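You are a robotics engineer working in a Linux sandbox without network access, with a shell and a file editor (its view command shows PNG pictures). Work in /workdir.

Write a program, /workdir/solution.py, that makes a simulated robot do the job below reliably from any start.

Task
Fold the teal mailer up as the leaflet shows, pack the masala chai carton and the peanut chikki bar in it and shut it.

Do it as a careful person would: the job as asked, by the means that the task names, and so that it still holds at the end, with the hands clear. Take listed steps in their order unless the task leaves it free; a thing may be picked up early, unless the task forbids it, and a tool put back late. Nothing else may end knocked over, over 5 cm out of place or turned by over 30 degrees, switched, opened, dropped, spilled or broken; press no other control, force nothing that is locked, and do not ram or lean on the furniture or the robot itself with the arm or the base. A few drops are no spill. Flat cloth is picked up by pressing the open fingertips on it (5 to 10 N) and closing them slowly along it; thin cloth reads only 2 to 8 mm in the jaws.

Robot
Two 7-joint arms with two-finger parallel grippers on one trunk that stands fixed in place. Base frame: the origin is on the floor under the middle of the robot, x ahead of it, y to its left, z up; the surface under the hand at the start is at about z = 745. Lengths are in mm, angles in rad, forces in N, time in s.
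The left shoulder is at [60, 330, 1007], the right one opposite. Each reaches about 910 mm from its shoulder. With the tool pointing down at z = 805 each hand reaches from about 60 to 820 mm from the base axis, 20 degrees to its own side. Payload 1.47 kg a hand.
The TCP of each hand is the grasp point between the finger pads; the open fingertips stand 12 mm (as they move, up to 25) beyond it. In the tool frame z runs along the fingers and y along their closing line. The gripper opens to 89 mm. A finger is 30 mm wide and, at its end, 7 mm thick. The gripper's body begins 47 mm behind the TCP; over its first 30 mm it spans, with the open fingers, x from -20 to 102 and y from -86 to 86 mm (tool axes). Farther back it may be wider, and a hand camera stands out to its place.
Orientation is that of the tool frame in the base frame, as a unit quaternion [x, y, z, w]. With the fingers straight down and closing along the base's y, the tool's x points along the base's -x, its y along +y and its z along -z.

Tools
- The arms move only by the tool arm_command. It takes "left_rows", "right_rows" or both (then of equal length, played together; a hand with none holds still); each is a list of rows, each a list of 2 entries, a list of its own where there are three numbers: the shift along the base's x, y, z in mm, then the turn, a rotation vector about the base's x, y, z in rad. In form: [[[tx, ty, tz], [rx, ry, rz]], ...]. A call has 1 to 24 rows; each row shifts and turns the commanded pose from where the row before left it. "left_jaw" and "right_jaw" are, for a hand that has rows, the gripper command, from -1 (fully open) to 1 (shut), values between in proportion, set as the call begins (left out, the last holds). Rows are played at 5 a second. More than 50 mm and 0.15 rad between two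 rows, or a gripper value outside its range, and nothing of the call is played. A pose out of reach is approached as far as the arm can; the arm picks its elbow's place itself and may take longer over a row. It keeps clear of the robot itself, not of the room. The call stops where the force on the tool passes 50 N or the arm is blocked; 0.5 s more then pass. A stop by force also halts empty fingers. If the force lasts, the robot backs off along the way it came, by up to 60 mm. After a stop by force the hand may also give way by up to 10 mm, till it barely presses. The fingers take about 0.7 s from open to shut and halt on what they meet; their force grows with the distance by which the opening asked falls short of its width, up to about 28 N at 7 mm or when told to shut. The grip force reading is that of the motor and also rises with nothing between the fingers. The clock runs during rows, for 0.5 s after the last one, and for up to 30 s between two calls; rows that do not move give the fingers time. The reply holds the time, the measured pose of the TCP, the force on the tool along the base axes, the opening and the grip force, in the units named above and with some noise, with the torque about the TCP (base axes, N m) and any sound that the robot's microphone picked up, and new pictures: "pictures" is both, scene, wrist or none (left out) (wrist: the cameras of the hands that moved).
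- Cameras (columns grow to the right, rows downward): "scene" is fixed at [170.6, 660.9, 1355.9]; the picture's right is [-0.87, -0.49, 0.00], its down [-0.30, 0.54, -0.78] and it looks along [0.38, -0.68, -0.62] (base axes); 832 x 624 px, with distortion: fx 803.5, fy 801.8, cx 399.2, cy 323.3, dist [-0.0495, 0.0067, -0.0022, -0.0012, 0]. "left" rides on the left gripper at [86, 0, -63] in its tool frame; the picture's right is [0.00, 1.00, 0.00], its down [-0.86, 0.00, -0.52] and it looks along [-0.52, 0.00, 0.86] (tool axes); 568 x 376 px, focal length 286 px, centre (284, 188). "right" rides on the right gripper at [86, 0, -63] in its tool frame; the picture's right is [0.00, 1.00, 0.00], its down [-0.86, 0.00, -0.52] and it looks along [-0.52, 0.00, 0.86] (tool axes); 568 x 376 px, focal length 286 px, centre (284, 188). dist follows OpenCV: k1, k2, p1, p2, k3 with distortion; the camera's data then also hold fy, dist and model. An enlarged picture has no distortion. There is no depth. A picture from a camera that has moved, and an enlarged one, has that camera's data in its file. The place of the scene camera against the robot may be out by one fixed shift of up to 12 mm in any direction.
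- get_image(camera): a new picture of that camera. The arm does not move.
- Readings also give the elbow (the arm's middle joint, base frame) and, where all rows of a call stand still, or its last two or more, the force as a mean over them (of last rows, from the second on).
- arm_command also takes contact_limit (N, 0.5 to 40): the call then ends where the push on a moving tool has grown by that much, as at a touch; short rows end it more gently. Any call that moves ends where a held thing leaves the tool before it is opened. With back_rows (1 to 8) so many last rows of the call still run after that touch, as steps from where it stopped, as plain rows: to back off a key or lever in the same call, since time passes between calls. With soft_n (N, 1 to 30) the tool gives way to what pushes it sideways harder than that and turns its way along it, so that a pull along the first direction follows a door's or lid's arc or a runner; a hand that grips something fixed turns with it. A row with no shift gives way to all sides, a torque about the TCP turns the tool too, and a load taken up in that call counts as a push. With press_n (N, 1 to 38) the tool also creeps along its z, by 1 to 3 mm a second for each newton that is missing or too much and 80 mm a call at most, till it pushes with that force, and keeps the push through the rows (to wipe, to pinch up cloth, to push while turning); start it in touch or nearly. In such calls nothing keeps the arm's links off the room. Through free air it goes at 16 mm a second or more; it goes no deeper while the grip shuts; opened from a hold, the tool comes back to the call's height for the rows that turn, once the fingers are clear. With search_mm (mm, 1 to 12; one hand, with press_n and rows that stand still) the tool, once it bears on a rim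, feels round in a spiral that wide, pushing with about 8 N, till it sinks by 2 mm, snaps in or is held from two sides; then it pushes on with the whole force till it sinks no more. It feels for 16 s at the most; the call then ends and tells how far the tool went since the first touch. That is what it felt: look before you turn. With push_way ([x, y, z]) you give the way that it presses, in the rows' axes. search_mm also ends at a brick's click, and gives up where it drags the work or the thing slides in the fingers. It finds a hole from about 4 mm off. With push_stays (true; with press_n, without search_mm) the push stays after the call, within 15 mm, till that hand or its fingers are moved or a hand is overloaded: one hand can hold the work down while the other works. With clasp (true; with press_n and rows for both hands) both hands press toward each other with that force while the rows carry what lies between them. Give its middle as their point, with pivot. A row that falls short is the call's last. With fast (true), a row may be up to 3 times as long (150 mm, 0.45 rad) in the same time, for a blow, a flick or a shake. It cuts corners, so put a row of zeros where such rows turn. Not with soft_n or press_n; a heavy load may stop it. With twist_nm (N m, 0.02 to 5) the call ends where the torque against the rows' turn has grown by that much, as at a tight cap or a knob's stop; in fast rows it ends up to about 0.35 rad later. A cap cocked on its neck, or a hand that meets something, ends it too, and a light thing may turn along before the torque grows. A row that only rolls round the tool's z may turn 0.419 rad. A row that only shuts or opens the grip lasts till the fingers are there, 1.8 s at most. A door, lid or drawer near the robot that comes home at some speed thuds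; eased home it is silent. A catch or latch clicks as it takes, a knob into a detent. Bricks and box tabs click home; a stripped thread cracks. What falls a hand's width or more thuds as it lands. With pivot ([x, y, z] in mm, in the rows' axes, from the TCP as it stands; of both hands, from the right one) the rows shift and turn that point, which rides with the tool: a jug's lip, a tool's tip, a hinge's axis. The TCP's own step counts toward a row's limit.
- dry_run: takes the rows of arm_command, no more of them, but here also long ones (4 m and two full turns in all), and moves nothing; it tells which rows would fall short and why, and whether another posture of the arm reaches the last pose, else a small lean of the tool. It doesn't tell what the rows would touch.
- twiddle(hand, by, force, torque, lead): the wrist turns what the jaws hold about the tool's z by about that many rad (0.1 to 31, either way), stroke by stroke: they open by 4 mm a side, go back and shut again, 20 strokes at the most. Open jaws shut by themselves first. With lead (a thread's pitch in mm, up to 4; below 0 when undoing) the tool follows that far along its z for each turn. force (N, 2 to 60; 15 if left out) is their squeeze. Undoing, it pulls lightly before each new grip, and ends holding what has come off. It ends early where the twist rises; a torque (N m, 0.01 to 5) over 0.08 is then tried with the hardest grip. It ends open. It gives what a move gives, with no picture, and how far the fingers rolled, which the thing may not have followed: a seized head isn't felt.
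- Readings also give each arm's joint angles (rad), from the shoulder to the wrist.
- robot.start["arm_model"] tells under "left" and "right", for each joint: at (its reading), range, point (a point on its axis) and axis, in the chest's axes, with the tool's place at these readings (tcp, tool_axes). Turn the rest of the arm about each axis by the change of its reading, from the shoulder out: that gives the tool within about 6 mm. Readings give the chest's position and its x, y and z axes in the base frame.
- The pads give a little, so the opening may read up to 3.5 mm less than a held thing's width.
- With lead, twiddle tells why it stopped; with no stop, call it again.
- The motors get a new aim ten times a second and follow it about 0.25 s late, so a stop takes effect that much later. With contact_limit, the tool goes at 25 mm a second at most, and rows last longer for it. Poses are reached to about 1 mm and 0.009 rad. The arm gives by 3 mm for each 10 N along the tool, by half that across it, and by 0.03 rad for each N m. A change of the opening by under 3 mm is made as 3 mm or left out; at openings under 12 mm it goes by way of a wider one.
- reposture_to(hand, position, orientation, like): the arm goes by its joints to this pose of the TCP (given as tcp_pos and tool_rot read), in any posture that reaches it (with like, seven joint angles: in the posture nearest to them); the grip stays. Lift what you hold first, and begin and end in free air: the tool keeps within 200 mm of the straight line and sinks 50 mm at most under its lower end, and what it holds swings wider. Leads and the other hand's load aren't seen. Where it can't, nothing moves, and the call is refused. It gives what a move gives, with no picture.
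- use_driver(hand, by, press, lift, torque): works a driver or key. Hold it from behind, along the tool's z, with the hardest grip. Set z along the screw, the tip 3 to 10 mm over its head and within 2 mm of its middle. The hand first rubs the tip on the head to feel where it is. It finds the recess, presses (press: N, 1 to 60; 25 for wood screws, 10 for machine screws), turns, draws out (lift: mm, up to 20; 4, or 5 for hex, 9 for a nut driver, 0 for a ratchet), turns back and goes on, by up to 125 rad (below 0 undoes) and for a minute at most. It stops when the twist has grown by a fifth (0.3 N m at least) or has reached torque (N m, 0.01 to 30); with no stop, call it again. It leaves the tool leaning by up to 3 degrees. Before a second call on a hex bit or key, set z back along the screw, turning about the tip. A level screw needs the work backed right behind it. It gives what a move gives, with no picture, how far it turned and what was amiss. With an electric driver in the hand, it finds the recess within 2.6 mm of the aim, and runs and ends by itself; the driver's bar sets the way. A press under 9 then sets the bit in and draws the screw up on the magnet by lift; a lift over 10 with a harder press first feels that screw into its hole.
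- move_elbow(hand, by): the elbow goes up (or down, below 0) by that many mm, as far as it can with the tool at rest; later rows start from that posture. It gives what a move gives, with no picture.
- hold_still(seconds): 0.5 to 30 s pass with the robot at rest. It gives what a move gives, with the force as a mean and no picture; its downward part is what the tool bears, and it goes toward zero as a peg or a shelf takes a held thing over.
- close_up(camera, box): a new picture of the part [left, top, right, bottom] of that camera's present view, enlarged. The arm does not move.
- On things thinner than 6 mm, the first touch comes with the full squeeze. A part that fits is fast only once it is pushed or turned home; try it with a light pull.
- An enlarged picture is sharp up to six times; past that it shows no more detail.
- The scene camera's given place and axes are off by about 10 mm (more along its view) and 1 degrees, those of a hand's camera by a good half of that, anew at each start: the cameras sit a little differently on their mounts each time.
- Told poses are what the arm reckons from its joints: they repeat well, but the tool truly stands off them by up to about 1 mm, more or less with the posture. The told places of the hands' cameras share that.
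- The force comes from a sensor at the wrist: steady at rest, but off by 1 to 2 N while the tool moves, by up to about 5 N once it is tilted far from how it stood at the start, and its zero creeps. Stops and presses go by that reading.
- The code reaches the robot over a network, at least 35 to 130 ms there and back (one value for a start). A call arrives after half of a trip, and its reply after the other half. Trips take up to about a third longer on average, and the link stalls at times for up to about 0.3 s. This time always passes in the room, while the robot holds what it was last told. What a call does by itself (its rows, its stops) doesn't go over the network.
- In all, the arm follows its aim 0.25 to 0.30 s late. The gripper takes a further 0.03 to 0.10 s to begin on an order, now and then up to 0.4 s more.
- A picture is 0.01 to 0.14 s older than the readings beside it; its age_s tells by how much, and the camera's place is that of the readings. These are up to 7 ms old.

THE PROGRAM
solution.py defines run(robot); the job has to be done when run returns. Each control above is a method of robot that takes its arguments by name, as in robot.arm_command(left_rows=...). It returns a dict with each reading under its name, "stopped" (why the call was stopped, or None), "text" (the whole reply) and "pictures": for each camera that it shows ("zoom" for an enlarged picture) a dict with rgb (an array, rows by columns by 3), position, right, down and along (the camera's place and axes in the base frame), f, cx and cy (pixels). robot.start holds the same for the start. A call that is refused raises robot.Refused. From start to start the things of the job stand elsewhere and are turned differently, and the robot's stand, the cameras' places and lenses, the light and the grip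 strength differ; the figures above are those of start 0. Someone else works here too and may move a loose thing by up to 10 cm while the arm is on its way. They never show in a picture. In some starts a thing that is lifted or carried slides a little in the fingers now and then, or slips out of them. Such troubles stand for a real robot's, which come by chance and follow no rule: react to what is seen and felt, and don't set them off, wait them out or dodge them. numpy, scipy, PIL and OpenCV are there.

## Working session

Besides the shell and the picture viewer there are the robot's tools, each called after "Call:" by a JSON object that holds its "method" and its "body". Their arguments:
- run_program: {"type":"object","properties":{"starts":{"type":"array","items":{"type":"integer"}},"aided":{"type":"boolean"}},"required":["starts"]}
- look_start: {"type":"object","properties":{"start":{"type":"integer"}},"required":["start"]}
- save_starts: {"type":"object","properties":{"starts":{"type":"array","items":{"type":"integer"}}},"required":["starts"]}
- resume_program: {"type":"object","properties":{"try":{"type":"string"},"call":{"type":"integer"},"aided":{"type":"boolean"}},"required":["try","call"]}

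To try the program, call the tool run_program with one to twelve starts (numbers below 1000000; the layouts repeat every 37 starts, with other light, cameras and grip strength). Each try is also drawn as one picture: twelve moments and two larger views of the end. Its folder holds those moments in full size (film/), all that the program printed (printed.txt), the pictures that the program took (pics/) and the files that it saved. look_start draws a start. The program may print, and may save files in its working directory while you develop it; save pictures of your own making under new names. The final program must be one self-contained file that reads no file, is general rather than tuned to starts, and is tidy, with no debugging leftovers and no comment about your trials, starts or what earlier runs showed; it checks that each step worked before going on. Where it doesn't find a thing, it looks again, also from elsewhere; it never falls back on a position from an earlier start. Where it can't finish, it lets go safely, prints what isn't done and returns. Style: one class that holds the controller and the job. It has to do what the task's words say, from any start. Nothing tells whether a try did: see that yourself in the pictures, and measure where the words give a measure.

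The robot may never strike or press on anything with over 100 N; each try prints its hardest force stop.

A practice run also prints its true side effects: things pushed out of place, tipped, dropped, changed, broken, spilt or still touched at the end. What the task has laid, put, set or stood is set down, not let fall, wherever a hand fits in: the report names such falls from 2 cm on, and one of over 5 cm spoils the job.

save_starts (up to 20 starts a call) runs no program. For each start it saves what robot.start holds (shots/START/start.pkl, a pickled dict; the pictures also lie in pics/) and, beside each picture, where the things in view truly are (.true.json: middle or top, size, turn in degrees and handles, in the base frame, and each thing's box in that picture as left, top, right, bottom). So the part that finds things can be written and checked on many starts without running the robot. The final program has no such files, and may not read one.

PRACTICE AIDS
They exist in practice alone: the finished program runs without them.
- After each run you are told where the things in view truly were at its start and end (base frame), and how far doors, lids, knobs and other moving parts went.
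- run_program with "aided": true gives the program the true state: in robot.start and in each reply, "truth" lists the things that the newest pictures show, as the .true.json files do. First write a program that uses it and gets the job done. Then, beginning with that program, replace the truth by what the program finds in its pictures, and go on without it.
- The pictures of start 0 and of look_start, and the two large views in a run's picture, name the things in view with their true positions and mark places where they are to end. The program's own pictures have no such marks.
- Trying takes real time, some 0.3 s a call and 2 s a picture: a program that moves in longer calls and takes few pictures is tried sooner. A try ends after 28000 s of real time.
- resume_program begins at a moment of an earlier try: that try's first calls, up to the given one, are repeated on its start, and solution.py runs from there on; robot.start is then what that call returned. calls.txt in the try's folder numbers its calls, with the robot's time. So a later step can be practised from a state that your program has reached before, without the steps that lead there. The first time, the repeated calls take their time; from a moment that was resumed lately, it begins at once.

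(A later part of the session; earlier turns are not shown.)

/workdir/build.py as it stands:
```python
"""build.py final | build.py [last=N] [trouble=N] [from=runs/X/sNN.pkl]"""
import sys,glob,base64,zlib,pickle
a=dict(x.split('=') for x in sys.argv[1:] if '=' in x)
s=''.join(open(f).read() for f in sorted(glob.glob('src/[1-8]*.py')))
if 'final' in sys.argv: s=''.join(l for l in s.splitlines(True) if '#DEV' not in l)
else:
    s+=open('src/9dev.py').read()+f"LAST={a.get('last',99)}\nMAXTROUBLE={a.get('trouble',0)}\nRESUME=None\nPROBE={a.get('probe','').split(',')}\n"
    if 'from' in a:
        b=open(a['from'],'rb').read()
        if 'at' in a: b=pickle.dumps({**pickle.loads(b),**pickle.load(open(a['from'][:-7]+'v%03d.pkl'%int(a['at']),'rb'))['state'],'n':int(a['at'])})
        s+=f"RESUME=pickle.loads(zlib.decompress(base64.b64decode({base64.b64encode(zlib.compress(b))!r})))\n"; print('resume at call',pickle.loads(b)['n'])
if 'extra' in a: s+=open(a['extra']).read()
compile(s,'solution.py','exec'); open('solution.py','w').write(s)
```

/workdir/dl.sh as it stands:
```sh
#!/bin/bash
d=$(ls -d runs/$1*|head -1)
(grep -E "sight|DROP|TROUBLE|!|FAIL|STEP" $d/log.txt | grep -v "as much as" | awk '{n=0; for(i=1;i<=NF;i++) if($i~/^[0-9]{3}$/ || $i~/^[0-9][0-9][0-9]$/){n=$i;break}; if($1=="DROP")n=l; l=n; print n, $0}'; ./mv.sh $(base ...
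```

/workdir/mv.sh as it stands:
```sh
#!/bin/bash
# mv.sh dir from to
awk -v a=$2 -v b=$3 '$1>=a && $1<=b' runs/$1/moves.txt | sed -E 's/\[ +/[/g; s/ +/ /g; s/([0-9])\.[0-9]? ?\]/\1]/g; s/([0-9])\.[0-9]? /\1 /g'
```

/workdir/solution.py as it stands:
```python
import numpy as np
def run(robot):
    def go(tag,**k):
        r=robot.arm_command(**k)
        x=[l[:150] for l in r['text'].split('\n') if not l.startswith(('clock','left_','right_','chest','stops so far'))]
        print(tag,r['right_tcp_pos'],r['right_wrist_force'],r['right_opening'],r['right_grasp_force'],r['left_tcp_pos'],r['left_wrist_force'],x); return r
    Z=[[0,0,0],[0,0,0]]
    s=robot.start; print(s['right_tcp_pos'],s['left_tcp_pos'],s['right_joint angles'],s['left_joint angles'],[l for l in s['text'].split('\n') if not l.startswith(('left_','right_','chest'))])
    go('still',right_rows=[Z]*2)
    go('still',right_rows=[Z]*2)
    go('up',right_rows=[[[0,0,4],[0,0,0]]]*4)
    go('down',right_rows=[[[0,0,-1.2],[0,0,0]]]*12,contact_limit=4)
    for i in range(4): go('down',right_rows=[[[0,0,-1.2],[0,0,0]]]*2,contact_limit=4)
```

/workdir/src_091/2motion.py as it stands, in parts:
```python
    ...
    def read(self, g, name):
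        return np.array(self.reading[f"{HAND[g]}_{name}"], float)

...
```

Call:
{"method": "resume_program", "body": {"try": "083_start1018", "call": 210, "aided": true}}

```text
start 1018: the program ran to its end; ended at 608 s after 122 calls; force stops 0; side effects: none; picture: runs/093_start1018/film.png
truly, at the start (base frame, mm): teal mailer middle [600.0, -124.0, 746.0], turned -113.0 degrees; masala chai carton middle [594.0, 158.0, 755.0], turned -50.0 degrees; teal mailer inside top [604.0, -125.0, 748.0], turned -113.0 degrees; peanut chikki bar middle [705.0, -414.0, 753.0], turned -124.0 degrees; press cap middle [462.0, -657.0, 793.0], turned -8.0 degrees; press piston middle [473.0, -754.0, 760.0], turned -8.0 degrees; steel gathiya die middle [542.0, -582.0, 767.0], turned -8.0 degrees; gram flour dough middle [477.0, -866.0, 781.0], turned -8.0 degrees; dough saucer middle [477.0, -866.0, 749.0], turned -8.0 degrees; die rest middle [588.0, -589.0, 755.0], turned -98.0 degrees
truly, at the end (base frame, mm): teal mailer middle [534.0, -155.0, 746.0], turned -99.0 degrees; masala chai carton middle [538.0, -131.0, 758.0], turned -99.0 degrees; teal mailer inside top [538.0, -156.0, 748.0], turned -99.0 degrees; peanut chikki bar middle [537.0, -178.0, 756.0], turned -99.0 degrees; teal mailer right lid wing middle [574.0, -269.0, 865.0], turned to -0.2 degrees (shut 90.0, open 0.0); teal mailer right wall top middle [519.0, -244.0, 810.0], turned to 84.7 degrees (shut 90.0, open 0.0); teal mailer right front ear middle [488.0, -239.0, 777.0], turned to 89.5 degrees (shut 90.0, open 0.0); teal mailer right outer wall middle [519.0, -248.0, 778.0], turned to 89.6 degrees (shut 90.0, open 0.0); teal mailer right inner wall middle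 [520.0, -241.0, 779.0], turned to 94.6 degrees (shut 90.0, open 0.0); teal mailer tuck flap middle [593.0, -165.0, 947.0], turned to -0.0 degrees (shut 90.0, open 0.0); teal mailer right back ear middle [550.0, -250.0, 777.0], turned to 89.5 degrees (shut 90.0, open 0.0); teal mailer lid middle [591.0, -165.0, 864.0], turned to -0.6 degrees (shut 90.0, open 0.0); teal mailer front wall middle [478.0, -146.0, 778.0], turned to 89.9 degrees (shut 90.0, open 0.0); teal mailer left lid wing middle [608.0, -61.0, 865.0], turned to 1.4 degrees (shut 90.0, open 0.0); teal mailer back wall middle [590.0, -165.0, 778.0], turned to 89.5 degrees (shut 90.0, open 0.0); teal mailer left wall top middle [549.0, -66.0, 810.0], turned to 83.8 degrees (shut 90.0, open 0.0)
truly, parts that move: teal mailer left front ear turns from 90 (shut) to 0 (open) degrees: -0 at the start, -26.6 to 162.6 on the way, 89.5 at the end; teal mailer right front ear turns from 90 (shut) to 0 (open) degrees: -0 at the start, -26.6 to 162.3 on the way, 89.5 at the end; teal mailer front wall turns from 90 (shut) to 0 (open) degrees: 0 at the start, 0 to 146.1 on the way, 89.9 at the end; teal mailer right outer wall turns from 90 (shut) to 0 (open) degrees: -0 at the start, -0 to 90.5 on the way, 89.6 at the end; teal mailer right wall top turns from 90 (shut) to 0 (open) degrees: 0 at the start, 0 to 99.1 on the way, 84.7 at the end; teal mailer right inner wall turns from 90 (shut) to 0 (open) degrees: 0 at the start, 0 to 108.8 on the way, 94.6 at the end; teal mailer right back ear turns from 90 (shut) to 0 (open) degrees: 0 at the start, -41.2 to 167.6 on the way, 89.5 at the end; teal mailer back wall turns from 90 (shut) to 0 (open) degrees: -0 at the start, -0 to 151.6 on the way, 89.5 at the end
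stopped at step 14
```

```bash
cd /workdir && ./dl.sh 093 ; cat runs/093*/printed.txt | head -20
```

```text
 sight 216 [233.5 212.1 -24.7] [0.36] [233 213 8 -25 0]
DROP ('peanut chikki bar', -18, -4, 0)
 sight 234 [-11.6 -13 nan] [0.13] [-19 -3 31 -1 0]
 sight 237 [-11.5 -13.6 nan] [0.13] [-19 -3 31 -1 0]
247 450 drag 1264 r[-11 -1 88] F[1 0 -0] w0 l[102 -20 61] F[-1 -4 21] w0.0
248 456 drag 1265 r[-11 -1 44] F[1 0 -0] w0 l[102 -20 61] F[-1 -4 20] w0.0
249 458 drag 1267 r[-12 -1 43] F[1 -0 3] w0 l[102 -20 61] F[-1 -4 20] w0.0
250 460 drag 1269 r[39 18 33] F[0 0 -0] w0 l[102 -20 61] F[-2 -5 22] w0.0
 sight 260 [9.5 11.4 0.2] [0.25] [10 8 25 -0 55]
 sight 263 [15.9 -4.4 nan] [0.13] [10 8 25 -0 55]
 sight 266 [16.2 -4.4 nan] [0.16] [10 8 25 -0 55]
277 514 drag 1265 r[15 7 41] F[1 0 -0] w0 l[102 -18 62] F[-2 -5 21] w0.0
278 515 drag 1267 r[15 8 39] F[2 0 4] w0 l[102 -18 62] F[-2 -5 20] w0.0
279 517 drag 1269 r[38 19 30] F[1 0 -0] w0 l[102 -18 62] F[-2 -5 21] w0.0
 sight 289 [9.5 11.6 -0.3] [0.25] [10 7 25 0 51]
 sight 292 [9.3 11.2 -1.1] [0.19] [10 7 25 0 51]
302 562 drag 1264 r[6 23 89] F[1 0 -0] w0 l[102 -19 61] F[-3 -6 21] w0.0
303 568 drag 1265 r[6 23 44] F[1 0 -0] w0 l[103 -18 61] F[-2 -6 21] w0.0
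304 569 drag 1267 r[6 23 43] F[2 -0 3] w0 l[102 -18 61] F[-2 -6 21] w0.0
305 571 drag 1269 r[37 18 30] F[1 0 -0] w0 l[102 -18 61] F[-2 -6 21] w0.0
 sight 315 [22 7.4 0.5] [0.39] [21 6 11 0 0]
 sight 318 [22.3 7.5 0.6] [0.38] [21 6 11 0 0]
STEP 12 packing the peanut chikki bar call 319 t 593.9
 sight 325 [21.8 8 1.3] [0.38] [21 7 11 0 0]
STEP 13 checking the contents call 326 t 601.9
 sight 330 [-24.6 2.2 1 ] [0.39] [-26 -0 13 0 0]
 sight 331 [22.6 8.9 0.5] [0.37] [21 6 11 0 0]
STEP 14 folding the tuck flap call 332 t 607.5
stopped at step 14
```

```bash
cd /workdir && python3 build.py final && wc -l solution.py && awk 'length>120' solution.py | wc -l && grep -nE "DEV|pickle|open\(|truth|log\(" solution.py; grep -n "#DEV" src/*.py; cp -r src src_094; cp solution.py cand_094.py
python3 - <<'E'
import ast,re
src=open('/workdir/solution.py').read()
t=ast.parse(src)
defs=[n.name for n in ast.walk(t) if isinstance(n,ast.FunctionDef)]
for d in defs:
    if len(re.findall(r'\b'+d+r'\b',src))<2: print('unused',d)
cls=[n for n in t.body if isinstance(n,ast.ClassDef)][0]
meth={n.name for n in cls.body if isinstance(n,ast.FunctionDef)}
stored={n.attr for n in ast.walk(cls) if isinstance(n,ast.Attribute) and isinstance(n.value,ast.Name) and n.value.id=='self' and isinstance(n.ctx,ast.Store)}
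used={n.attr for n in ast.walk(cls) if isinstance(n,ast.Attribute) and isinstance(n.value,ast.Name) and n.value.id=='self'}
print('undefined',used-meth-stored)
for n in t.body:
    if isinstance(n,ast.Assign):
        for x in ast.walk(n.targets[0]):
            if isinstance(x,ast.Name) and len(re.findall(r'\b'+x.id+r'\b',src))<2: print('unused const',x.id)
E
```

```text
1444 solution.py
0
src/3vision.py:143:        self.agreement, self.doubt = agreement, doubt  #DEV
src/4things.py:81:        self.fits = []  #DEV
src/4things.py:91:                self.fits = sorted(self.fits + [[round(support ** (1 / 3), 2), *np.round(spot).tolist()]])[::-1][:3]  #DEV
unused __init__
undefined set()
```

Call:
{"method": "run_program", "body": {"starts": [1024,1025,1026,1027,1028,1029,1030,1031,1032,1033,1034,1035]}}

```text
start 1024: the program ran to its end; ended at 600 s after 311 calls; force stops 0; side effects: none; picture: runs/094_start1024/film.png
truly, at the start (base frame, mm): teal mailer middle [441.0, 142.0, 746.0], turned -80.0 degrees; masala chai carton middle [409.0, 447.0, 755.0], turned 103.0 degrees; teal mailer inside top [445.0, 143.0, 748.0], turned -80.0 degrees; peanut chikki bar middle [586.0, -125.0, 753.0], turned 63.0 degrees; teal mailer right inner wall middle [475.0, -49.0, 746.0], turned to 0.0 degrees (shut 90.0, open 0.0); teal mailer right wall top middle [469.0, -15.0, 746.0], turned to 0.0 degrees (shut 90.0, open 0.0); teal mailer right outer wall middle [463.0, 19.0, 746.0], turned to -0.0 degrees (shut 90.0, open 0.0); teal mailer right back ear middle [546.0, 44.0, 746.0], turned to 0.0 degrees (shut 90.0, open 0.0); teal mailer right front ear middle [376.0, 14.0, 746.0], turned to -0.0 degrees (shut 90.0, open 0.0); teal mailer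 left inner wall middle [406.0, 333.0, 746.0], turned to 0.0 degrees (shut 90.0, open 0.0); teal mailer left wall top middle [412.0, 299.0, 746.0], turned to 0.0 degrees (shut 90.0, open 0.0); teal mailer left outer wall middle [419.0, 265.0, 746.0], turned to -0.0 degrees (shut 90.0, open 0.0); teal mailer left back ear middle [506.0, 271.0, 746.0], turned to 0.0 degrees (shut 90.0, open 0.0); steel gathiya die middle [586.0, -291.0, 767.0], turned 13.0 degrees; teal mailer right lid wing middle [632.0, 69.0, 746.0], turned to 0.0 degrees (shut 90.0, open 0.0); teal mailer left front ear middle [335.0, 240.0, 746.0], turned to -0.0 degrees (shut 90.0, open 0.0)
truly, at the end (base frame, mm): teal mailer middle [446.0, 59.0, 746.0], turned -76.0 degrees; teal mailer left wall top middle [423.0, 146.0, 810.0], turned to 85.6 degrees (shut 90.0, open 0.0); teal mailer right wall top middle [468.0, -29.0, 810.0], turned to 84.4 degrees (shut 90.0, open 0.0); teal mailer left outer wall middle [423.0, 149.0, 778.0], turned to 89.6 degrees (shut 90.0, open 0.0); teal mailer left lid wing middle [427.0, 136.0, 784.0], turned to 95.4 degrees (shut 90.0, open 0.0); teal mailer left inner wall middle [424.0, 142.0, 779.0], turned to 93.7 degrees (shut 90.0, open 0.0); teal mailer right outer wall middle [469.0, -32.0, 778.0], turned to 89.6 degrees (shut 90.0, open 0.0); teal mailer right lid wing middle [467.0, -18.0, 784.0], turned to 96.7 degrees (shut 90.0, open 0.0); teal mailer right inner wall middle [468.0, -25.0, 779.0], turned to 94.9 degrees (shut 90.0, open 0.0); teal mailer lid middle [446.0, 59.0, 807.0], turned to 91.5 degrees (shut 90.0, open 0.0); teal mailer back wall middle [500.0, 73.0, 778.0], turned to 90.9 degrees (shut 90.0, open 0.0); teal mailer tuck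 flap middle [394.0, 45.0, 777.0], turned to 88.1 degrees (shut 90.0, open 0.0); teal mailer front wall middle [391.0, 45.0, 778.0], turned to 89.4 degrees (shut 90.0, open 0.0); steel gathiya die middle [586.0, -291.0, 767.0], turned 13.0 degrees; die rest middle [631.0, -281.0, 755.0], turned -77.0 degrees; brass sev die middle [676.0, -271.0, 767.0], turned 13.0 degrees
truly, parts that move: teal mailer right inner wall turns from 90 (shut) to 0 (open) degrees: 0 at the start, 0 to 108.5 on the way, 94.9 at the end; teal mailer right wall top turns from 90 (shut) to 0 (open) degrees: 0 at the start, -0.4 to 99.4 on the way, 84.4 at the end; teal mailer right outer wall turns from 90 (shut) to 0 (open) degrees: -0 at the start, -0.4 to 90.4 on the way, 89.6 at the end; teal mailer right back ear turns from 90 (shut) to 0 (open) degrees: 0 at the start, -54.5 to 162.3 on the way, 89.9 at the end; teal mailer right front ear turns from 90 (shut) to 0 (open) degrees: -0 at the start, -27.9 to 161.8 on the way, 89.8 at the end; teal mailer left inner wall turns from 90 (shut) to 0 (open) degrees: 0 at the start, 0 to 108.6 on the way, 93.7 at the end; teal mailer left wall top turns from 90 (shut) to 0 (open) degrees: 0 at the start, 0 to 99 on the way, 85.6 at the end; teal mailer left outer wall turns from 90 (shut) to 0 (open) degrees: -0 at the start, -0 to 90.4 on the way, 89.6 at the end
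The mailer is folded, packed and shut.

start 1025: the program ran to its end; ended at 227 s after 119 calls; force stops 0; side effects: gift tea on the floor; picture: runs/094_start1025/film.png
truly, at the start (base frame, mm): teal mailer middle [559.0, -95.0, 746.0], turned -73.0 degrees; masala chai carton middle [558.0, 185.0, 755.0], turned -26.0 degrees; teal mailer inside top [563.0, -94.0, 748.0], turned -73.0 degrees; peanut chikki bar middle [747.0, -260.0, 753.0], turned 136.0 degrees; teal mailer right front ear middle [509.0, -230.0, 746.0], turned to -0.0 degrees (shut 90.0, open 0.0); teal mailer front wall middle [475.0, -120.0, 746.0], turned to 0.0 degrees (shut 90.0, open 0.0); teal mailer left inner wall middle [503.0, 91.0, 746.0], turned to 0.0 degrees (shut 90.0, open 0.0); teal mailer left wall top middle [513.0, 58.0, 746.0], turned to 0.0 degrees (shut 90.0, open 0.0); teal mailer right outer wall middle [595.0, -215.0, 746.0], turned to -0.0 degrees (shut 90.0, open 0.0); teal mailer left outer wall middle [523.0, 25.0, 746.0], turned to -0.0 degrees (shut 90.0, open 0.0); teal mailer right wall top middle [605.0, -248.0, 746.0], turned to 0.0 degrees (shut 90.0, open 0.0); teal mailer left front ear middle [443.0, -10.0, 746.0], turned to -0.0 degrees (shut 90.0, open 0.0); teal mailer right inner wall middle [615.0, -281.0, 746.0], turned to 0.0 degrees (shut 90.0, open 0.0); teal mailer left back ear middle [609.0, 40.0, 746.0], turned to 0.0 degrees (shut 90.0, open 0.0); teal mailer right back ear middle [675.0, -180.0, 746.0], turned to 0.0 degrees (shut 90.0, open 0.0); teal mailer left lid wing middle [696.0, 56.0, 746.0], turned to 0.0 degrees (shut 90.0, open 0.0)
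truly, at the end (base frame, mm): teal mailer middle [542.0, 154.0, 747.0], turned -103.0 degrees; teal mailer inside top [546.0, 153.0, 748.0], turned -103.0 degrees; peanut chikki bar middle [747.0, -260.0, 753.0], turned 136.0 degrees; teal mailer right inner wall middle [500.0, -35.0, 747.0], turned to 0.3 degrees (shut 90.0, open 0.0); teal mailer right wall top middle [508.0, -2.0, 747.0], turned to -0.3 degrees (shut 90.0, open 0.0); teal mailer right outer wall middle [515.0, 32.0, 747.0], turned to 0.0 degrees (shut 90.0, open 0.0); teal mailer left lid wing middle [726.0, 221.0, 795.0], turned to 0.0 degrees (shut 90.0, open 0.0); teal mailer right front ear middle [455.0, 56.0, 777.0], turned to -10.1 degrees (shut 90.0, open 0.0); teal mailer right back ear middle [599.0, 24.0, 759.0], turned to 1.1 degrees (shut 90.0, open 0.0); teal mailer left back ear middle [649.0, 248.0, 759.0], turned to 0.0 degrees (shut 90.0, open 0.0); teal mailer right lid wing middle [680.0, 16.0, 796.0], turned to 1.3 degrees (shut 90.0, open 0.0); teal mailer left inner wall middle [585.0, 344.0, 746.0], turned to 0.0 degrees (shut 90.0, open 0.0); teal mailer left wall top middle [577.0, 310.0, 747.0], turned to -1.4 degrees (shut 90.0, open 0.0); teal mailer lid middle [702.0, 118.0, 795.0], turned to -0.1 degrees (shut 90.0, open 0.0); teal mailer front wall middle [484.0, 167.0, 778.0], turned to 84.2 degrees (shut 90.0, open 0.0); teal mailer left outer wall middle [570.0, 276.0, 747.0], turned to 0.1 degrees (shut 90.0, open 0.0)
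truly, parts that move: teal mailer right front ear turns from 90 (shut) to 0 (open) degrees: -0 at the start, -25.6 to 1.6 on the way, -10.1 at the end; teal mailer front wall turns from 90 (shut) to 0 (open) degrees: 0 at the start, 0 to 145.7 on the way, 84.2 at the end; teal mailer left inner wall turns from 90 (shut) to 0 (open) degrees: 0 at the start, 0 to 0 on the way, 0 at the end; teal mailer left wall top turns from 90 (shut) to 0 (open) degrees: 0 at the start, -2.5 to 0.1 on the way, -1.4 at the end; teal mailer right outer wall turns from 90 (shut) to 0 (open) degrees: -0 at the start, -0.6 to 4.4 on the way, 0 at the end; teal mailer left outer wall turns from 90 (shut) to 0 (open) degrees: -0 at the start, -8.4 to 0.9 on the way, 0.1 at the end; teal mailer right wall top turns from 90 (shut) to 0 (open) degrees: 0 at the start, -0.5 to 0.4 on the way, -0.3 at the end; teal mailer left front ear turns from 90 (shut) to 0 (open) degrees: -0 at the start, -25.6 to 0.4 on the way, -10.1 at the end
Trouble in folding up the back wall: the way is out of the arm's reach.
Drawing back the left hand: the way is out of the arm's reach.
Trouble in folding up the back wall: the way is out of the arm's reach.
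Drawing back the left hand: the way is out of the arm's reach.
Trouble in folding up the back wall: the way is out of the arm's reach.
Drawing back the left hand: the way is out of the arm's reach.
Trouble in folding up the back wall: the way is out of the arm's reach.
Drawing back the left hand: the way is out of the arm's reach.
Trouble in folding up the back wall: the way is out of the arm's reach.
Drawing back the left hand: the way is out of the arm's reach.
Not done: folding up the back wall, folding in the left back ear, folding in the left front ear, folding in the right back ear, folding in the right front ear, rolling the right side wall, rolling the left side wall, packing the masala chai carton, packing the peanut chikki bar, checking the contents, folding the tuck flap, folding the right lid wing, folding the left lid wing, lowering the lid, tucking the lid in.

start 1026: the program ran to its end; ended at 670 s after 357 calls; force stops 0; side effects: none; picture: runs/094_start1026/film.png
truly, at the start (base frame, mm): teal mailer middle [482.0, 11.0, 746.0], turned 58.0 degrees; masala chai carton middle [401.0, 319.0, 755.0], turned -142.0 degrees; teal mailer inside top [478.0, 13.0, 748.0], turned 58.0 degrees; peanut chikki bar middle [687.0, -219.0, 753.0], turned 49.0 degrees; gram flour dough middle [571.0, -671.0, 781.0], turned 13.0 degrees; press piston middle [528.0, -569.0, 760.0], turned 13.0 degrees; dough saucer middle [571.0, -671.0, 749.0], turned 13.0 degrees; teal mailer right back ear middle [468.0, 154.0, 746.0], turned to 0.0 degrees (shut 90.0, open 0.0); teal mailer right lid wing middle [388.0, 192.0, 746.0], turned to 0.0 degrees (shut 90.0, open 0.0); press cap middle [483.0, -481.0, 793.0], turned 13.0 degrees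; teal mailer right inner wall middle [583.0, 176.0, 746.0], turned to 0.0 degrees (shut 90.0, open 0.0); teal mailer right wall top middle [565.0, 147.0, 746.0], turned to 0.0 degrees (shut 90.0, open 0.0); teal mailer right outer wall middle [547.0, 117.0, 746.0], turned to -0.0 degrees (shut 90.0, open 0.0); teal mailer lid middle [333.0, 102.0, 746.0], turned to -0.0 degrees (shut 90.0, open 0.0); teal mailer back wall middle [406.0, 57.0, 746.0], turned to -0.0 degrees (shut 90.0, open 0.0); teal mailer right front ear middle [616.0, 63.0, 746.0], turned to -0.0 degrees (shut 90.0, open 0.0)
truly, at the end (base frame, mm): teal mailer middle [431.0, -15.0, 746.0], turned -79.0 degrees; teal mailer right wall top middle [448.0, -104.0, 810.0], turned to 85.3 degrees (shut 90.0, open 0.0); teal mailer left wall top middle [413.0, 73.0, 810.0], turned to 85.8 degrees (shut 90.0, open 0.0); teal mailer right outer wall middle [449.0, -107.0, 778.0], turned to 89.6 degrees (shut 90.0, open 0.0); teal mailer left outer wall middle [413.0, 76.0, 778.0], turned to 89.6 degrees (shut 90.0, open 0.0); teal mailer right lid wing middle [447.0, -94.0, 784.0], turned to 95.1 degrees (shut 90.0, open 0.0); teal mailer left lid wing middle [417.0, 62.0, 784.0], turned to 97.2 degrees (shut 90.0, open 0.0); teal mailer right inner wall middle [447.0, -100.0, 779.0], turned to 94.0 degrees (shut 90.0, open 0.0); teal mailer left inner wall middle [414.0, 69.0, 779.0], turned to 93.5 degrees (shut 90.0, open 0.0); teal mailer lid middle [431.0, -15.0, 807.0], turned to 91.5 degrees (shut 90.0, open 0.0); teal mailer back wall middle [486.0, -5.0, 778.0], turned to 90.9 degrees (shut 90.0, open 0.0); teal mailer front wall middle [375.0, -26.0, 778.0], turned to 89.5 degrees (shut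 90.0, open 0.0); steel gathiya die middle [531.0, -383.0, 767.0], turned 13.0 degrees; brass sev die middle [621.0, -363.0, 767.0], turned 13.0 degrees; die rest middle [576.0, -373.0, 755.0], turned -77.0 degrees; press cap middle [483.0, -481.0, 793.0], turned 13.0 degrees
truly, parts that move: teal mailer right back ear turns from 90 (shut) to 0 (open) degrees: 0 at the start, -46.4 to 158.7 on the way, 89.5 at the end; teal mailer right lid wing turns from 90 (shut) to 0 (open) degrees: 0 at the start, -0.1 to 164.6 on the way, 95.1 at the end; teal mailer right inner wall turns from 90 (shut) to 0 (open) degrees: 0 at the start, 0 to 108.9 on the way, 94 at the end; teal mailer right wall top turns from 90 (shut) to 0 (open) degrees: 0 at the start, -0.3 to 99.2 on the way, 85.3 at the end; teal mailer right outer wall turns from 90 (shut) to 0 (open) degrees: -0 at the start, -0.1 to 90.4 on the way, 89.6 at the end; teal mailer lid turns from 90 (shut) to 0 (open) degrees: -0 at the start, -7.2 to 91.5 on the way, 91.5 at the end; teal mailer back wall turns from 90 (shut) to 0 (open) degrees: -0 at the start, -0 to 152.9 on the way, 90.9 at the end; teal mailer right front ear turns from 90 (shut) to 0 (open) degrees: -0 at the start, -27.9 to 161.7 on the way, 89.5 at the end
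Trouble in packing the peanut chikki bar: the peanut chikki bar is not in the fingers.
The mailer is folded, packed and shut.

start 1027: the program ran to its end; ended at 607 s after 308 calls; force stops 0; side effects: none; picture: runs/094_start1027/film.png
truly, at the start (base frame, mm): teal mailer middle [538.0, -146.0, 746.0], turned -86.0 degrees; masala chai carton middle [729.0, 134.0, 755.0], turned -54.0 degrees; teal mailer inside top [542.0, -146.0, 748.0], turned -86.0 degrees; peanut chikki bar middle [685.0, -402.0, 753.0], turned 42.0 degrees; teal mailer right front ear middle [459.0, -267.0, 746.0], turned to -0.0 degrees (shut 90.0, open 0.0); teal mailer front wall middle [450.0, -152.0, 746.0], turned to 0.0 degrees (shut 90.0, open 0.0); teal mailer right outer wall middle [546.0, -271.0, 746.0], turned to -0.0 degrees (shut 90.0, open 0.0); teal mailer right wall top middle [549.0, -306.0, 746.0], turned to 0.0 degrees (shut 90.0, open 0.0); teal mailer left front ear middle [444.0, -37.0, 746.0], turned to -0.0 degrees (shut 90.0, open 0.0); teal mailer right inner wall middle [551.0, -340.0, 746.0], turned to 0.0 degrees (shut 90.0, open 0.0); teal mailer left outer wall middle [530.0, -22.0, 746.0], turned to -0.0 degrees (shut 90.0, open 0.0); teal mailer right back ear middle [632.0, -255.0, 746.0], turned to 0.0 degrees (shut 90.0, open 0.0); teal mailer back wall middle [626.0, -140.0, 746.0], turned to -0.0 degrees (shut 90.0, open 0.0); teal mailer left wall top middle [527.0, 13.0, 746.0], turned to 0.0 degrees (shut 90.0, open 0.0)
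truly, at the end (base frame, mm): teal mailer middle [530.0, -46.0, 746.0], turned -100.0 degrees; teal mailer right wall top middle [515.0, -135.0, 810.0], turned to 85.0 degrees (shut 90.0, open 0.0); teal mailer left wall top middle [545.0, 43.0, 810.0], turned to 85.1 degrees (shut 90.0, open 0.0); teal mailer right outer wall middle [515.0, -138.0, 778.0], turned to 89.6 degrees (shut 90.0, open 0.0); teal mailer right lid wing middle [518.0, -124.0, 784.0], turned to 96.0 degrees (shut 90.0, open 0.0); teal mailer left outer wall middle [546.0, 46.0, 778.0], turned to 89.6 degrees (shut 90.0, open 0.0); teal mailer right inner wall middle [516.0, -131.0, 779.0], turned to 94.3 degrees (shut 90.0, open 0.0); teal mailer left lid wing middle [545.0, 33.0, 784.0], turned to 95.7 degrees (shut 90.0, open 0.0); teal mailer left inner wall middle [545.0, 39.0, 779.0], turned to 94.2 degrees (shut 90.0, open 0.0); teal mailer lid middle [531.0, -46.0, 807.0], turned to 91.4 degrees (shut 90.0, open 0.0); teal mailer back wall middle [586.0, -55.0, 778.0], turned to 90.9 degrees (shut 90.0, open 0.0); teal mailer front wall middle [474.0, -36.0, 778.0], turned to 89.4 degrees (shut 90.0, open 0.0)
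truly, parts that move: teal mailer right front ear turns from 90 (shut) to 0 (open) degrees: -0 at the start, -25.3 to 161.4 on the way, 89.5 at the end; teal mailer front wall turns from 90 (shut) to 0 (open) degrees: 0 at the start, 0 to 145.6 on the way, 89.4 at the end; teal mailer right outer wall turns from 90 (shut) to 0 (open) degrees: -0 at the start, -0 to 90.4 on the way, 89.6 at the end; teal mailer right wall top turns from 90 (shut) to 0 (open) degrees: 0 at the start, 0 to 99.2 on the way, 85 at the end; teal mailer left front ear turns from 90 (shut) to 0 (open) degrees: -0 at the start, -25.3 to 165.3 on the way, 89.7 at the end; teal mailer right inner wall turns from 90 (shut) to 0 (open) degrees: 0 at the start, 0 to 109 on the way, 94.3 at the end; teal mailer left outer wall turns from 90 (shut) to 0 (open) degrees: -0 at the start, -0.2 to 90.4 on the way, 89.6 at the end; teal mailer right back ear turns from 90 (shut) to 0 (open) degrees: 0 at the start, -43.9 to 164.5 on the way, 89.5 at the end
The mailer is folded, packed and shut.

start 1028: the program ran to its end; ended at 584 s after 305 calls; force stops 0; side effects: none; picture: runs/094_start1028/film.png
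truly, at the start (base frame, mm): teal mailer middle [463.0, 126.0, 746.0], turned -68.0 degrees; masala chai carton middle [582.0, 377.0, 755.0], turned 124.0 degrees; teal mailer inside top [467.0, 128.0, 748.0], turned -68.0 degrees; peanut chikki bar middle [730.0, -60.0, 753.0], turned 59.0 degrees; gram flour dough middle [570.0, -627.0, 781.0], turned 8.0 degrees; press piston middle [535.0, -521.0, 760.0], turned 8.0 degrees; press cap middle [497.0, -430.0, 793.0], turned 8.0 degrees; dough saucer middle [570.0, -627.0, 749.0], turned 8.0 degrees; steel gathiya die middle [554.0, -336.0, 767.0], turned 8.0 degrees; teal mailer left inner wall middle [391.0, 307.0, 746.0], turned to 0.0 degrees (shut 90.0, open 0.0); teal mailer left wall top middle [403.0, 275.0, 746.0], turned to 0.0 degrees (shut 90.0, open 0.0); teal mailer left back ear middle [501.0, 265.0, 746.0], turned to 0.0 degrees (shut 90.0, open 0.0); teal mailer left outer wall middle [416.0, 242.0, 746.0], turned to -0.0 degrees (shut 90.0, open 0.0); die rest middle [599.0, -330.0, 755.0], turned -82.0 degrees; brass sev die middle [645.0, -324.0, 767.0], turned 8.0 degrees; teal mailer left lid wing middle [586.0, 289.0, 746.0], turned to 0.0 degrees (shut 90.0, open 0.0)
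truly, at the end (base frame, mm): teal mailer left wall top middle [427.0, 149.0, 810.0], turned to 85.9 degrees (shut 90.0, open 0.0); teal mailer right wall top middle [460.0, -28.0, 810.0], turned to 84.9 degrees (shut 90.0, open 0.0); teal mailer left outer wall middle [427.0, 153.0, 778.0], turned to 89.6 degrees (shut 90.0, open 0.0); teal mailer left lid wing middle [431.0, 139.0, 784.0], turned to 95.4 degrees (shut 90.0, open 0.0); teal mailer left inner wall middle [428.0, 146.0, 779.0], turned to 93.4 degrees (shut 90.0, open 0.0); teal mailer right outer wall middle [461.0, -31.0, 778.0], turned to 89.6 degrees (shut 90.0, open 0.0); teal mailer right lid wing middle [459.0, -17.0, 784.0], turned to 97.5 degrees (shut 90.0, open 0.0); teal mailer lid middle [444.0, 61.0, 807.0], turned to 91.5 degrees (shut 90.0, open 0.0); teal mailer back wall middle [499.0, 71.0, 778.0], turned to 90.9 degrees (shut 90.0, open 0.0); teal mailer tuck flap middle [391.0, 51.0, 777.0], turned to 88.1 degrees (shut 90.0, open 0.0); teal mailer front wall middle [388.0, 50.0, 778.0], turned to 89.4 degrees (shut 90.0, open 0.0); die rest middle [599.0, -330.0, 755.0], turned -82.0 degrees; brass sev die middle [645.0, -324.0, 767.0], turned 8.0 degrees; press cap middle [497.0, -430.0, 793.0], turned 8.0 degrees
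truly, parts that move: teal mailer left inner wall turns from 90 (shut) to 0 (open) degrees: 0 at the start, 0 to 108.5 on the way, 93.4 at the end; teal mailer left wall top turns from 90 (shut) to 0 (open) degrees: 0 at the start, 0 to 98.9 on the way, 85.9 at the end; teal mailer left back ear turns from 90 (shut) to 0 (open) degrees: 0 at the start, -43.3 to 169 on the way, 89.5 at the end; teal mailer left outer wall turns from 90 (shut) to 0 (open) degrees: -0 at the start, -0 to 90.4 on the way, 89.6 at the end; teal mailer left lid wing turns from 90 (shut) to 0 (open) degrees: 0 at the start, -0.5 to 164.7 on the way, 95.4 at the end; teal mailer left front ear turns from 90 (shut) to 0 (open) degrees: -0 at the start, -25.1 to 163.7 on the way, 89.5 at the end; teal mailer front wall turns from 90 (shut) to 0 (open) degrees: 0 at the start, 0 to 145.5 on the way, 89.4 at the end; teal mailer back wall turns from 90 (shut) to 0 (open) degrees: -0 at the start, -0 to 152.1 on the way, 90.9 at the end
The mailer is folded, packed and shut.

start 1029: the program ran to its end; ended at 596 s after 310 calls; force stops 0; side effects: none; picture: runs/094_start1029/film.png
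truly, at the start (base frame, mm): teal mailer middle [592.0, 90.0, 746.0], turned -109.0 degrees; masala chai carton middle [488.0, 337.0, 755.0], turned 157.0 degrees; teal mailer inside top [596.0, 89.0, 748.0], turned -109.0 degrees; peanut chikki bar middle [516.0, -288.0, 753.0], turned -102.0 degrees; teal mailer right inner wall middle [531.0, -94.0, 746.0], turned to 0.0 degrees (shut 90.0, open 0.0); teal mailer right wall top middle [541.0, -62.0, 746.0], turned to 0.0 degrees (shut 90.0, open 0.0); teal mailer right front ear middle [474.0, 9.0, 746.0], turned to -0.0 degrees (shut 90.0, open 0.0); teal mailer right outer wall middle [553.0, -28.0, 746.0], turned to -0.0 degrees (shut 90.0, open 0.0); teal mailer right back ear middle [638.0, -47.0, 746.0], turned to 0.0 degrees (shut 90.0, open 0.0); teal mailer front wall middle [509.0, 118.0, 746.0], turned to 0.0 degrees (shut 90.0, open 0.0); teal mailer left front ear middle [547.0, 227.0, 746.0], turned to -0.0 degrees (shut 90.0, open 0.0); teal mailer right lid wing middle [725.0, -65.0, 746.0], turned to 0.0 degrees (shut 90.0, open 0.0); teal mailer back wall middle [676.0, 62.0, 746.0], turned to -0.0 degrees (shut 90.0, open 0.0); teal mailer left wall top middle [643.0, 242.0, 746.0], turned to 0.0 degrees (shut 90.0, open 0.0); teal mailer left outer wall middle [632.0, 209.0, 746.0], turned to -0.0 degrees (shut 90.0, open 0.0); teal mailer left inner wall middle [654.0, 274.0, 746.0], turned to 0.0 degrees (shut 90.0, open 0.0)
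truly, at the end (base frame, mm): teal mailer middle [503.0, -5.0, 746.0], turned -89.0 degrees; teal mailer right wall top middle [504.0, -95.0, 810.0], turned to 85.4 degrees (shut 90.0, open 0.0); teal mailer left wall top middle [503.0, 85.0, 810.0], turned to 84.4 degrees (shut 90.0, open 0.0); teal mailer right outer wall middle [504.0, -98.0, 778.0], turned to 89.6 degrees (shut 90.0, open 0.0); teal mailer right lid wing middle [505.0, -85.0, 784.0], turned to 93.4 degrees (shut 90.0, open 0.0); teal mailer left outer wall middle [503.0, 89.0, 778.0], turned to 89.6 degrees (shut 90.0, open 0.0); teal mailer left lid wing middle [504.0, 75.0, 784.0], turned to 95.9 degrees (shut 90.0, open 0.0); teal mailer right inner wall middle [504.0, -91.0, 779.0], turned to 93.9 degrees (shut 90.0, open 0.0); teal mailer left inner wall middle [503.0, 82.0, 779.0], turned to 95.0 degrees (shut 90.0, open 0.0); teal mailer lid middle [504.0, -5.0, 807.0], turned to 91.5 degrees (shut 90.0, open 0.0); teal mailer back wall middle [559.0, -4.0, 778.0], turned to 90.9 degrees (shut 90.0, open 0.0); teal mailer front wall middle [447.0, -5.0, 778.0], turned to 89.4 degrees (shut 90.0, open 0.0); steel gathiya die middle [578.0, -434.0, 767.0], turned 2.0 degrees; die rest middle [624.0, -433.0, 755.0], turned -88.0 degrees; brass sev die middle [670.0, -431.0, 767.0], turned 2.0 degrees; press cap middle [512.0, -522.0, 793.0], turned 2.0 degrees
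truly, parts that move: teal mailer right inner wall turns from 90 (shut) to 0 (open) degrees: 0 at the start, 0 to 108.8 on the way, 93.9 at the end; teal mailer right wall top turns from 90 (shut) to 0 (open) degrees: 0 at the start, -0.1 to 99.2 on the way, 85.4 at the end; teal mailer right front ear turns from 90 (shut) to 0 (open) degrees: -0 at the start, -25.3 to 161.6 on the way, 89.5 at the end; teal mailer right outer wall turns from 90 (shut) to 0 (open) degrees: -0 at the start, -0.4 to 90.4 on the way, 89.6 at the end; teal mailer right back ear turns from 90 (shut) to 0 (open) degrees: 0 at the start, -43.3 to 158.8 on the way, 89.5 at the end; teal mailer front wall turns from 90 (shut) to 0 (open) degrees: 0 at the start, 0 to 145.6 on the way, 89.4 at the end; teal mailer left front ear turns from 90 (shut) to 0 (open) degrees: -0 at the start, -25.3 to 162.1 on the way, 89.7 at the end; teal mailer right lid wing turns from 90 (shut) to 0 (open) degrees: 0 at the start, 0 to 162.2 on the way, 93.4 at the end
The mailer is folded, packed and shut.

start 1030: the program ran to its end; ended at 617 s after 304 calls; force stops 0; side effects: none; picture: runs/094_start1030/film.png
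truly, at the start (base frame, mm): teal mailer middle [540.0, 56.0, 746.0], turned -100.0 degrees; masala chai carton middle [639.0, 365.0, 755.0], turned -179.0 degrees; teal mailer inside top [544.0, 55.0, 748.0], turned -100.0 degrees; peanut chikki bar middle [508.0, -223.0, 753.0], turned 107.0 degrees; teal mailer right inner wall middle [505.0, -135.0, 746.0], turned to 0.0 degrees (shut 90.0, open 0.0); teal mailer right wall top middle [511.0, -102.0, 746.0], turned to 0.0 degrees (shut 90.0, open 0.0); teal mailer right front ear middle [434.0, -42.0, 746.0], turned to -0.0 degrees (shut 90.0, open 0.0); teal mailer right outer wall middle [518.0, -67.0, 746.0], turned to -0.0 degrees (shut 90.0, open 0.0); teal mailer left front ear middle [475.0, 184.0, 746.0], turned to -0.0 degrees (shut 90.0, open 0.0); teal mailer right back ear middle [605.0, -73.0, 746.0], turned to 0.0 degrees (shut 90.0, open 0.0); teal mailer left wall top middle [568.0, 213.0, 746.0], turned to 0.0 degrees (shut 90.0, open 0.0); teal mailer front wall middle [453.0, 71.0, 746.0], turned to -0.0 degrees (shut 90.0, open 0.0); teal mailer left outer wall middle [562.0, 179.0, 746.0], turned to -0.0 degrees (shut 90.0, open 0.0); teal mailer left inner wall middle [574.0, 247.0, 746.0], turned to 0.0 degrees (shut 90.0, open 0.0); steel gathiya die middle [592.0, -410.0, 767.0], turned 0.0 degrees; teal mailer right lid wing middle [693.0, -79.0, 746.0], turned to 0.0 degrees (shut 90.0, open 0.0)
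truly, at the end (base frame, mm): teal mailer middle [525.0, 54.0, 746.0], turned -88.0 degrees; teal mailer left wall top middle [521.0, 144.0, 810.0], turned to 82.8 degrees (shut 90.0, open 0.0); teal mailer right wall top middle [529.0, -36.0, 810.0], turned to 85.2 degrees (shut 90.0, open 0.0); teal mailer left outer wall middle [521.0, 148.0, 778.0], turned to 89.6 degrees (shut 90.0, open 0.0); teal mailer left lid wing middle [523.0, 134.0, 784.0], turned to 96.6 degrees (shut 90.0, open 0.0); teal mailer left inner wall middle [521.0, 141.0, 779.0], turned to 96.5 degrees (shut 90.0, open 0.0); teal mailer right outer wall middle [529.0, -39.0, 778.0], turned to 89.6 degrees (shut 90.0, open 0.0); teal mailer right lid wing middle [529.0, -24.0, 784.0], turned to 97.6 degrees (shut 90.0, open 0.0); teal mailer lid middle [525.0, 54.0, 807.0], turned to 91.4 degrees (shut 90.0, open 0.0); teal mailer back wall middle [581.0, 57.0, 778.0], turned to 91.0 degrees (shut 90.0, open 0.0); teal mailer tuck flap middle [471.0, 52.0, 777.0], turned to 88.1 degrees (shut 90.0, open 0.0); teal mailer front wall middle [468.0, 52.0, 778.0], turned to 89.4 degrees (shut 90.0, open 0.0); steel gathiya die middle [592.0, -410.0, 767.0], turned 0.0 degrees; die rest middle [638.0, -410.0, 755.0], turned -90.0 degrees; brass sev die middle [684.0, -410.0, 767.0], turned 0.0 degrees; press cap middle [523.0, -496.0, 793.0], turned 0.0 degrees
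truly, parts that move: teal mailer right inner wall turns from 90 (shut) to 0 (open) degrees: 0 at the start, 0 to 109 on the way, 94.1 at the end; teal mailer right wall top turns from 90 (shut) to 0 (open) degrees: 0 at the start, -0.3 to 98.8 on the way, 85.2 at the end; teal mailer right front ear turns from 90 (shut) to 0 (open) degrees: -0 at the start, -24.1 to 162.4 on the way, 89.6 at the end; teal mailer right outer wall turns from 90 (shut) to 0 (open) degrees: -0 at the start, -0.6 to 90.5 on the way, 89.6 at the end; teal mailer left front ear turns from 90 (shut) to 0 (open) degrees: -0 at the start, -24.1 to 163.8 on the way, 89.5 at the end; teal mailer right back ear turns from 90 (shut) to 0 (open) degrees: 0 at the start, -37.2 to 158.6 on the way, 89.5 at the end; teal mailer left wall top turns from 90 (shut) to 0 (open) degrees: 0 at the start, 0 to 99.4 on the way, 82.8 at the end; teal mailer front wall turns from 90 (shut) to 0 (open) degrees: -0 at the start, -0 to 145.2 on the way, 89.4 at the end
The mailer is folded, packed and shut.

start 1031: the program ran to its end; ended at 634 s after 307 calls; force stops 0; side effects: none; picture: runs/094_start1031/film.png
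truly, at the start (base frame, mm): teal mailer middle [567.0, -124.0, 746.0], turned -112.0 degrees; masala chai carton middle [747.0, 143.0, 755.0], turned 135.0 degrees; teal mailer inside top [571.0, -125.0, 748.0], turned -112.0 degrees; peanut chikki bar middle [661.0, -342.0, 753.0], turned -100.0 degrees; teal mailer right inner wall middle [494.0, -304.0, 746.0], turned to 0.0 degrees (shut 90.0, open 0.0); teal mailer right wall top middle [507.0, -272.0, 746.0], turned to 0.0 degrees (shut 90.0, open 0.0); teal mailer right outer wall middle [520.0, -240.0, 746.0], turned to -0.0 degrees (shut 90.0, open 0.0); teal mailer right front ear middle [443.0, -198.0, 746.0], turned to -0.0 degrees (shut 90.0, open 0.0); teal mailer right back ear middle [604.0, -263.0, 746.0], turned to 0.0 degrees (shut 90.0, open 0.0); steel gathiya die middle [459.0, -597.0, 767.0], turned -14.0 degrees; teal mailer front wall middle [486.0, -91.0, 746.0], turned to 0.0 degrees (shut 90.0, open 0.0); teal mailer right lid wing middle [689.0, -287.0, 746.0], turned to 0.0 degrees (shut 90.0, open 0.0); teal mailer back wall middle [649.0, -157.0, 746.0], turned to -0.0 degrees (shut 90.0, open 0.0); die rest middle [503.0, -609.0, 755.0], turned -104.0 degrees; brass sev die middle [548.0, -620.0, 767.0], turned -14.0 degrees; press cap middle [371.0, -663.0, 793.0], turned -14.0 degrees
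truly, at the end (base frame, mm): teal mailer right wall top middle [514.0, -104.0, 810.0], turned to 85.0 degrees (shut 90.0, open 0.0); teal mailer left wall top middle [561.0, 70.0, 810.0], turned to 83.9 degrees (shut 90.0, open 0.0); teal mailer right outer wall middle [513.0, -107.0, 778.0], turned to 89.6 degrees (shut 90.0, open 0.0); teal mailer right lid wing middle [518.0, -95.0, 784.0], turned to 94.0 degrees (shut 90.0, open 0.0); teal mailer left outer wall middle [562.0, 73.0, 778.0], turned to 89.6 degrees (shut 90.0, open 0.0); teal mailer left lid wing middle [560.0, 60.0, 784.0], turned to 94.8 degrees (shut 90.0, open 0.0); teal mailer right inner wall middle [515.0, -100.0, 779.0], turned to 94.4 degrees (shut 90.0, open 0.0); teal mailer left inner wall middle [560.0, 66.0, 779.0], turned to 95.4 degrees (shut 90.0, open 0.0); teal mailer lid middle [538.0, -17.0, 807.0], turned to 91.5 degrees (shut 90.0, open 0.0); teal mailer back wall middle [592.0, -32.0, 778.0], turned to 90.9 degrees (shut 90.0, open 0.0); teal mailer front wall middle [483.0, -2.0, 778.0], turned to 89.5 degrees (shut 90.0, open 0.0)
truly, parts that move: teal mailer right inner wall turns from 90 (shut) to 0 (open) degrees: 0 at the start, 0 to 108.7 on the way, 94.4 at the end; teal mailer right wall top turns from 90 (shut) to 0 (open) degrees: 0 at the start, 0 to 99.2 on the way, 85 at the end; teal mailer right outer wall turns from 90 (shut) to 0 (open) degrees: -0 at the start, -0 to 90.4 on the way, 89.6 at the end; teal mailer right front ear turns from 90 (shut) to 0 (open) degrees: -0 at the start, -25.5 to 162.9 on the way, 89.5 at the end; teal mailer right back ear turns from 90 (shut) to 0 (open) degrees: 0 at the start, -41.2 to 164.1 on the way, 89.5 at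 the end; teal mailer front wall turns from 90 (shut) to 0 (open) degrees: 0 at the start, 0 to 145.7 on the way, 89.5 at the end; teal mailer right lid wing turns from 90 (shut) to 0 (open) degrees: 0 at the start, 0 to 161.2 on the way, 94 at the end; teal mailer back wall turns from 90 (shut) to 0 (open) degrees: -0 at the start, -0 to 151.6 on the way, 90.9 at the end
The mailer is folded, packed and shut.

start 1032: the program ran to its end; ended at 582 s after 306 calls; force stops 0; side effects: none; picture: runs/094_start1032/film.png
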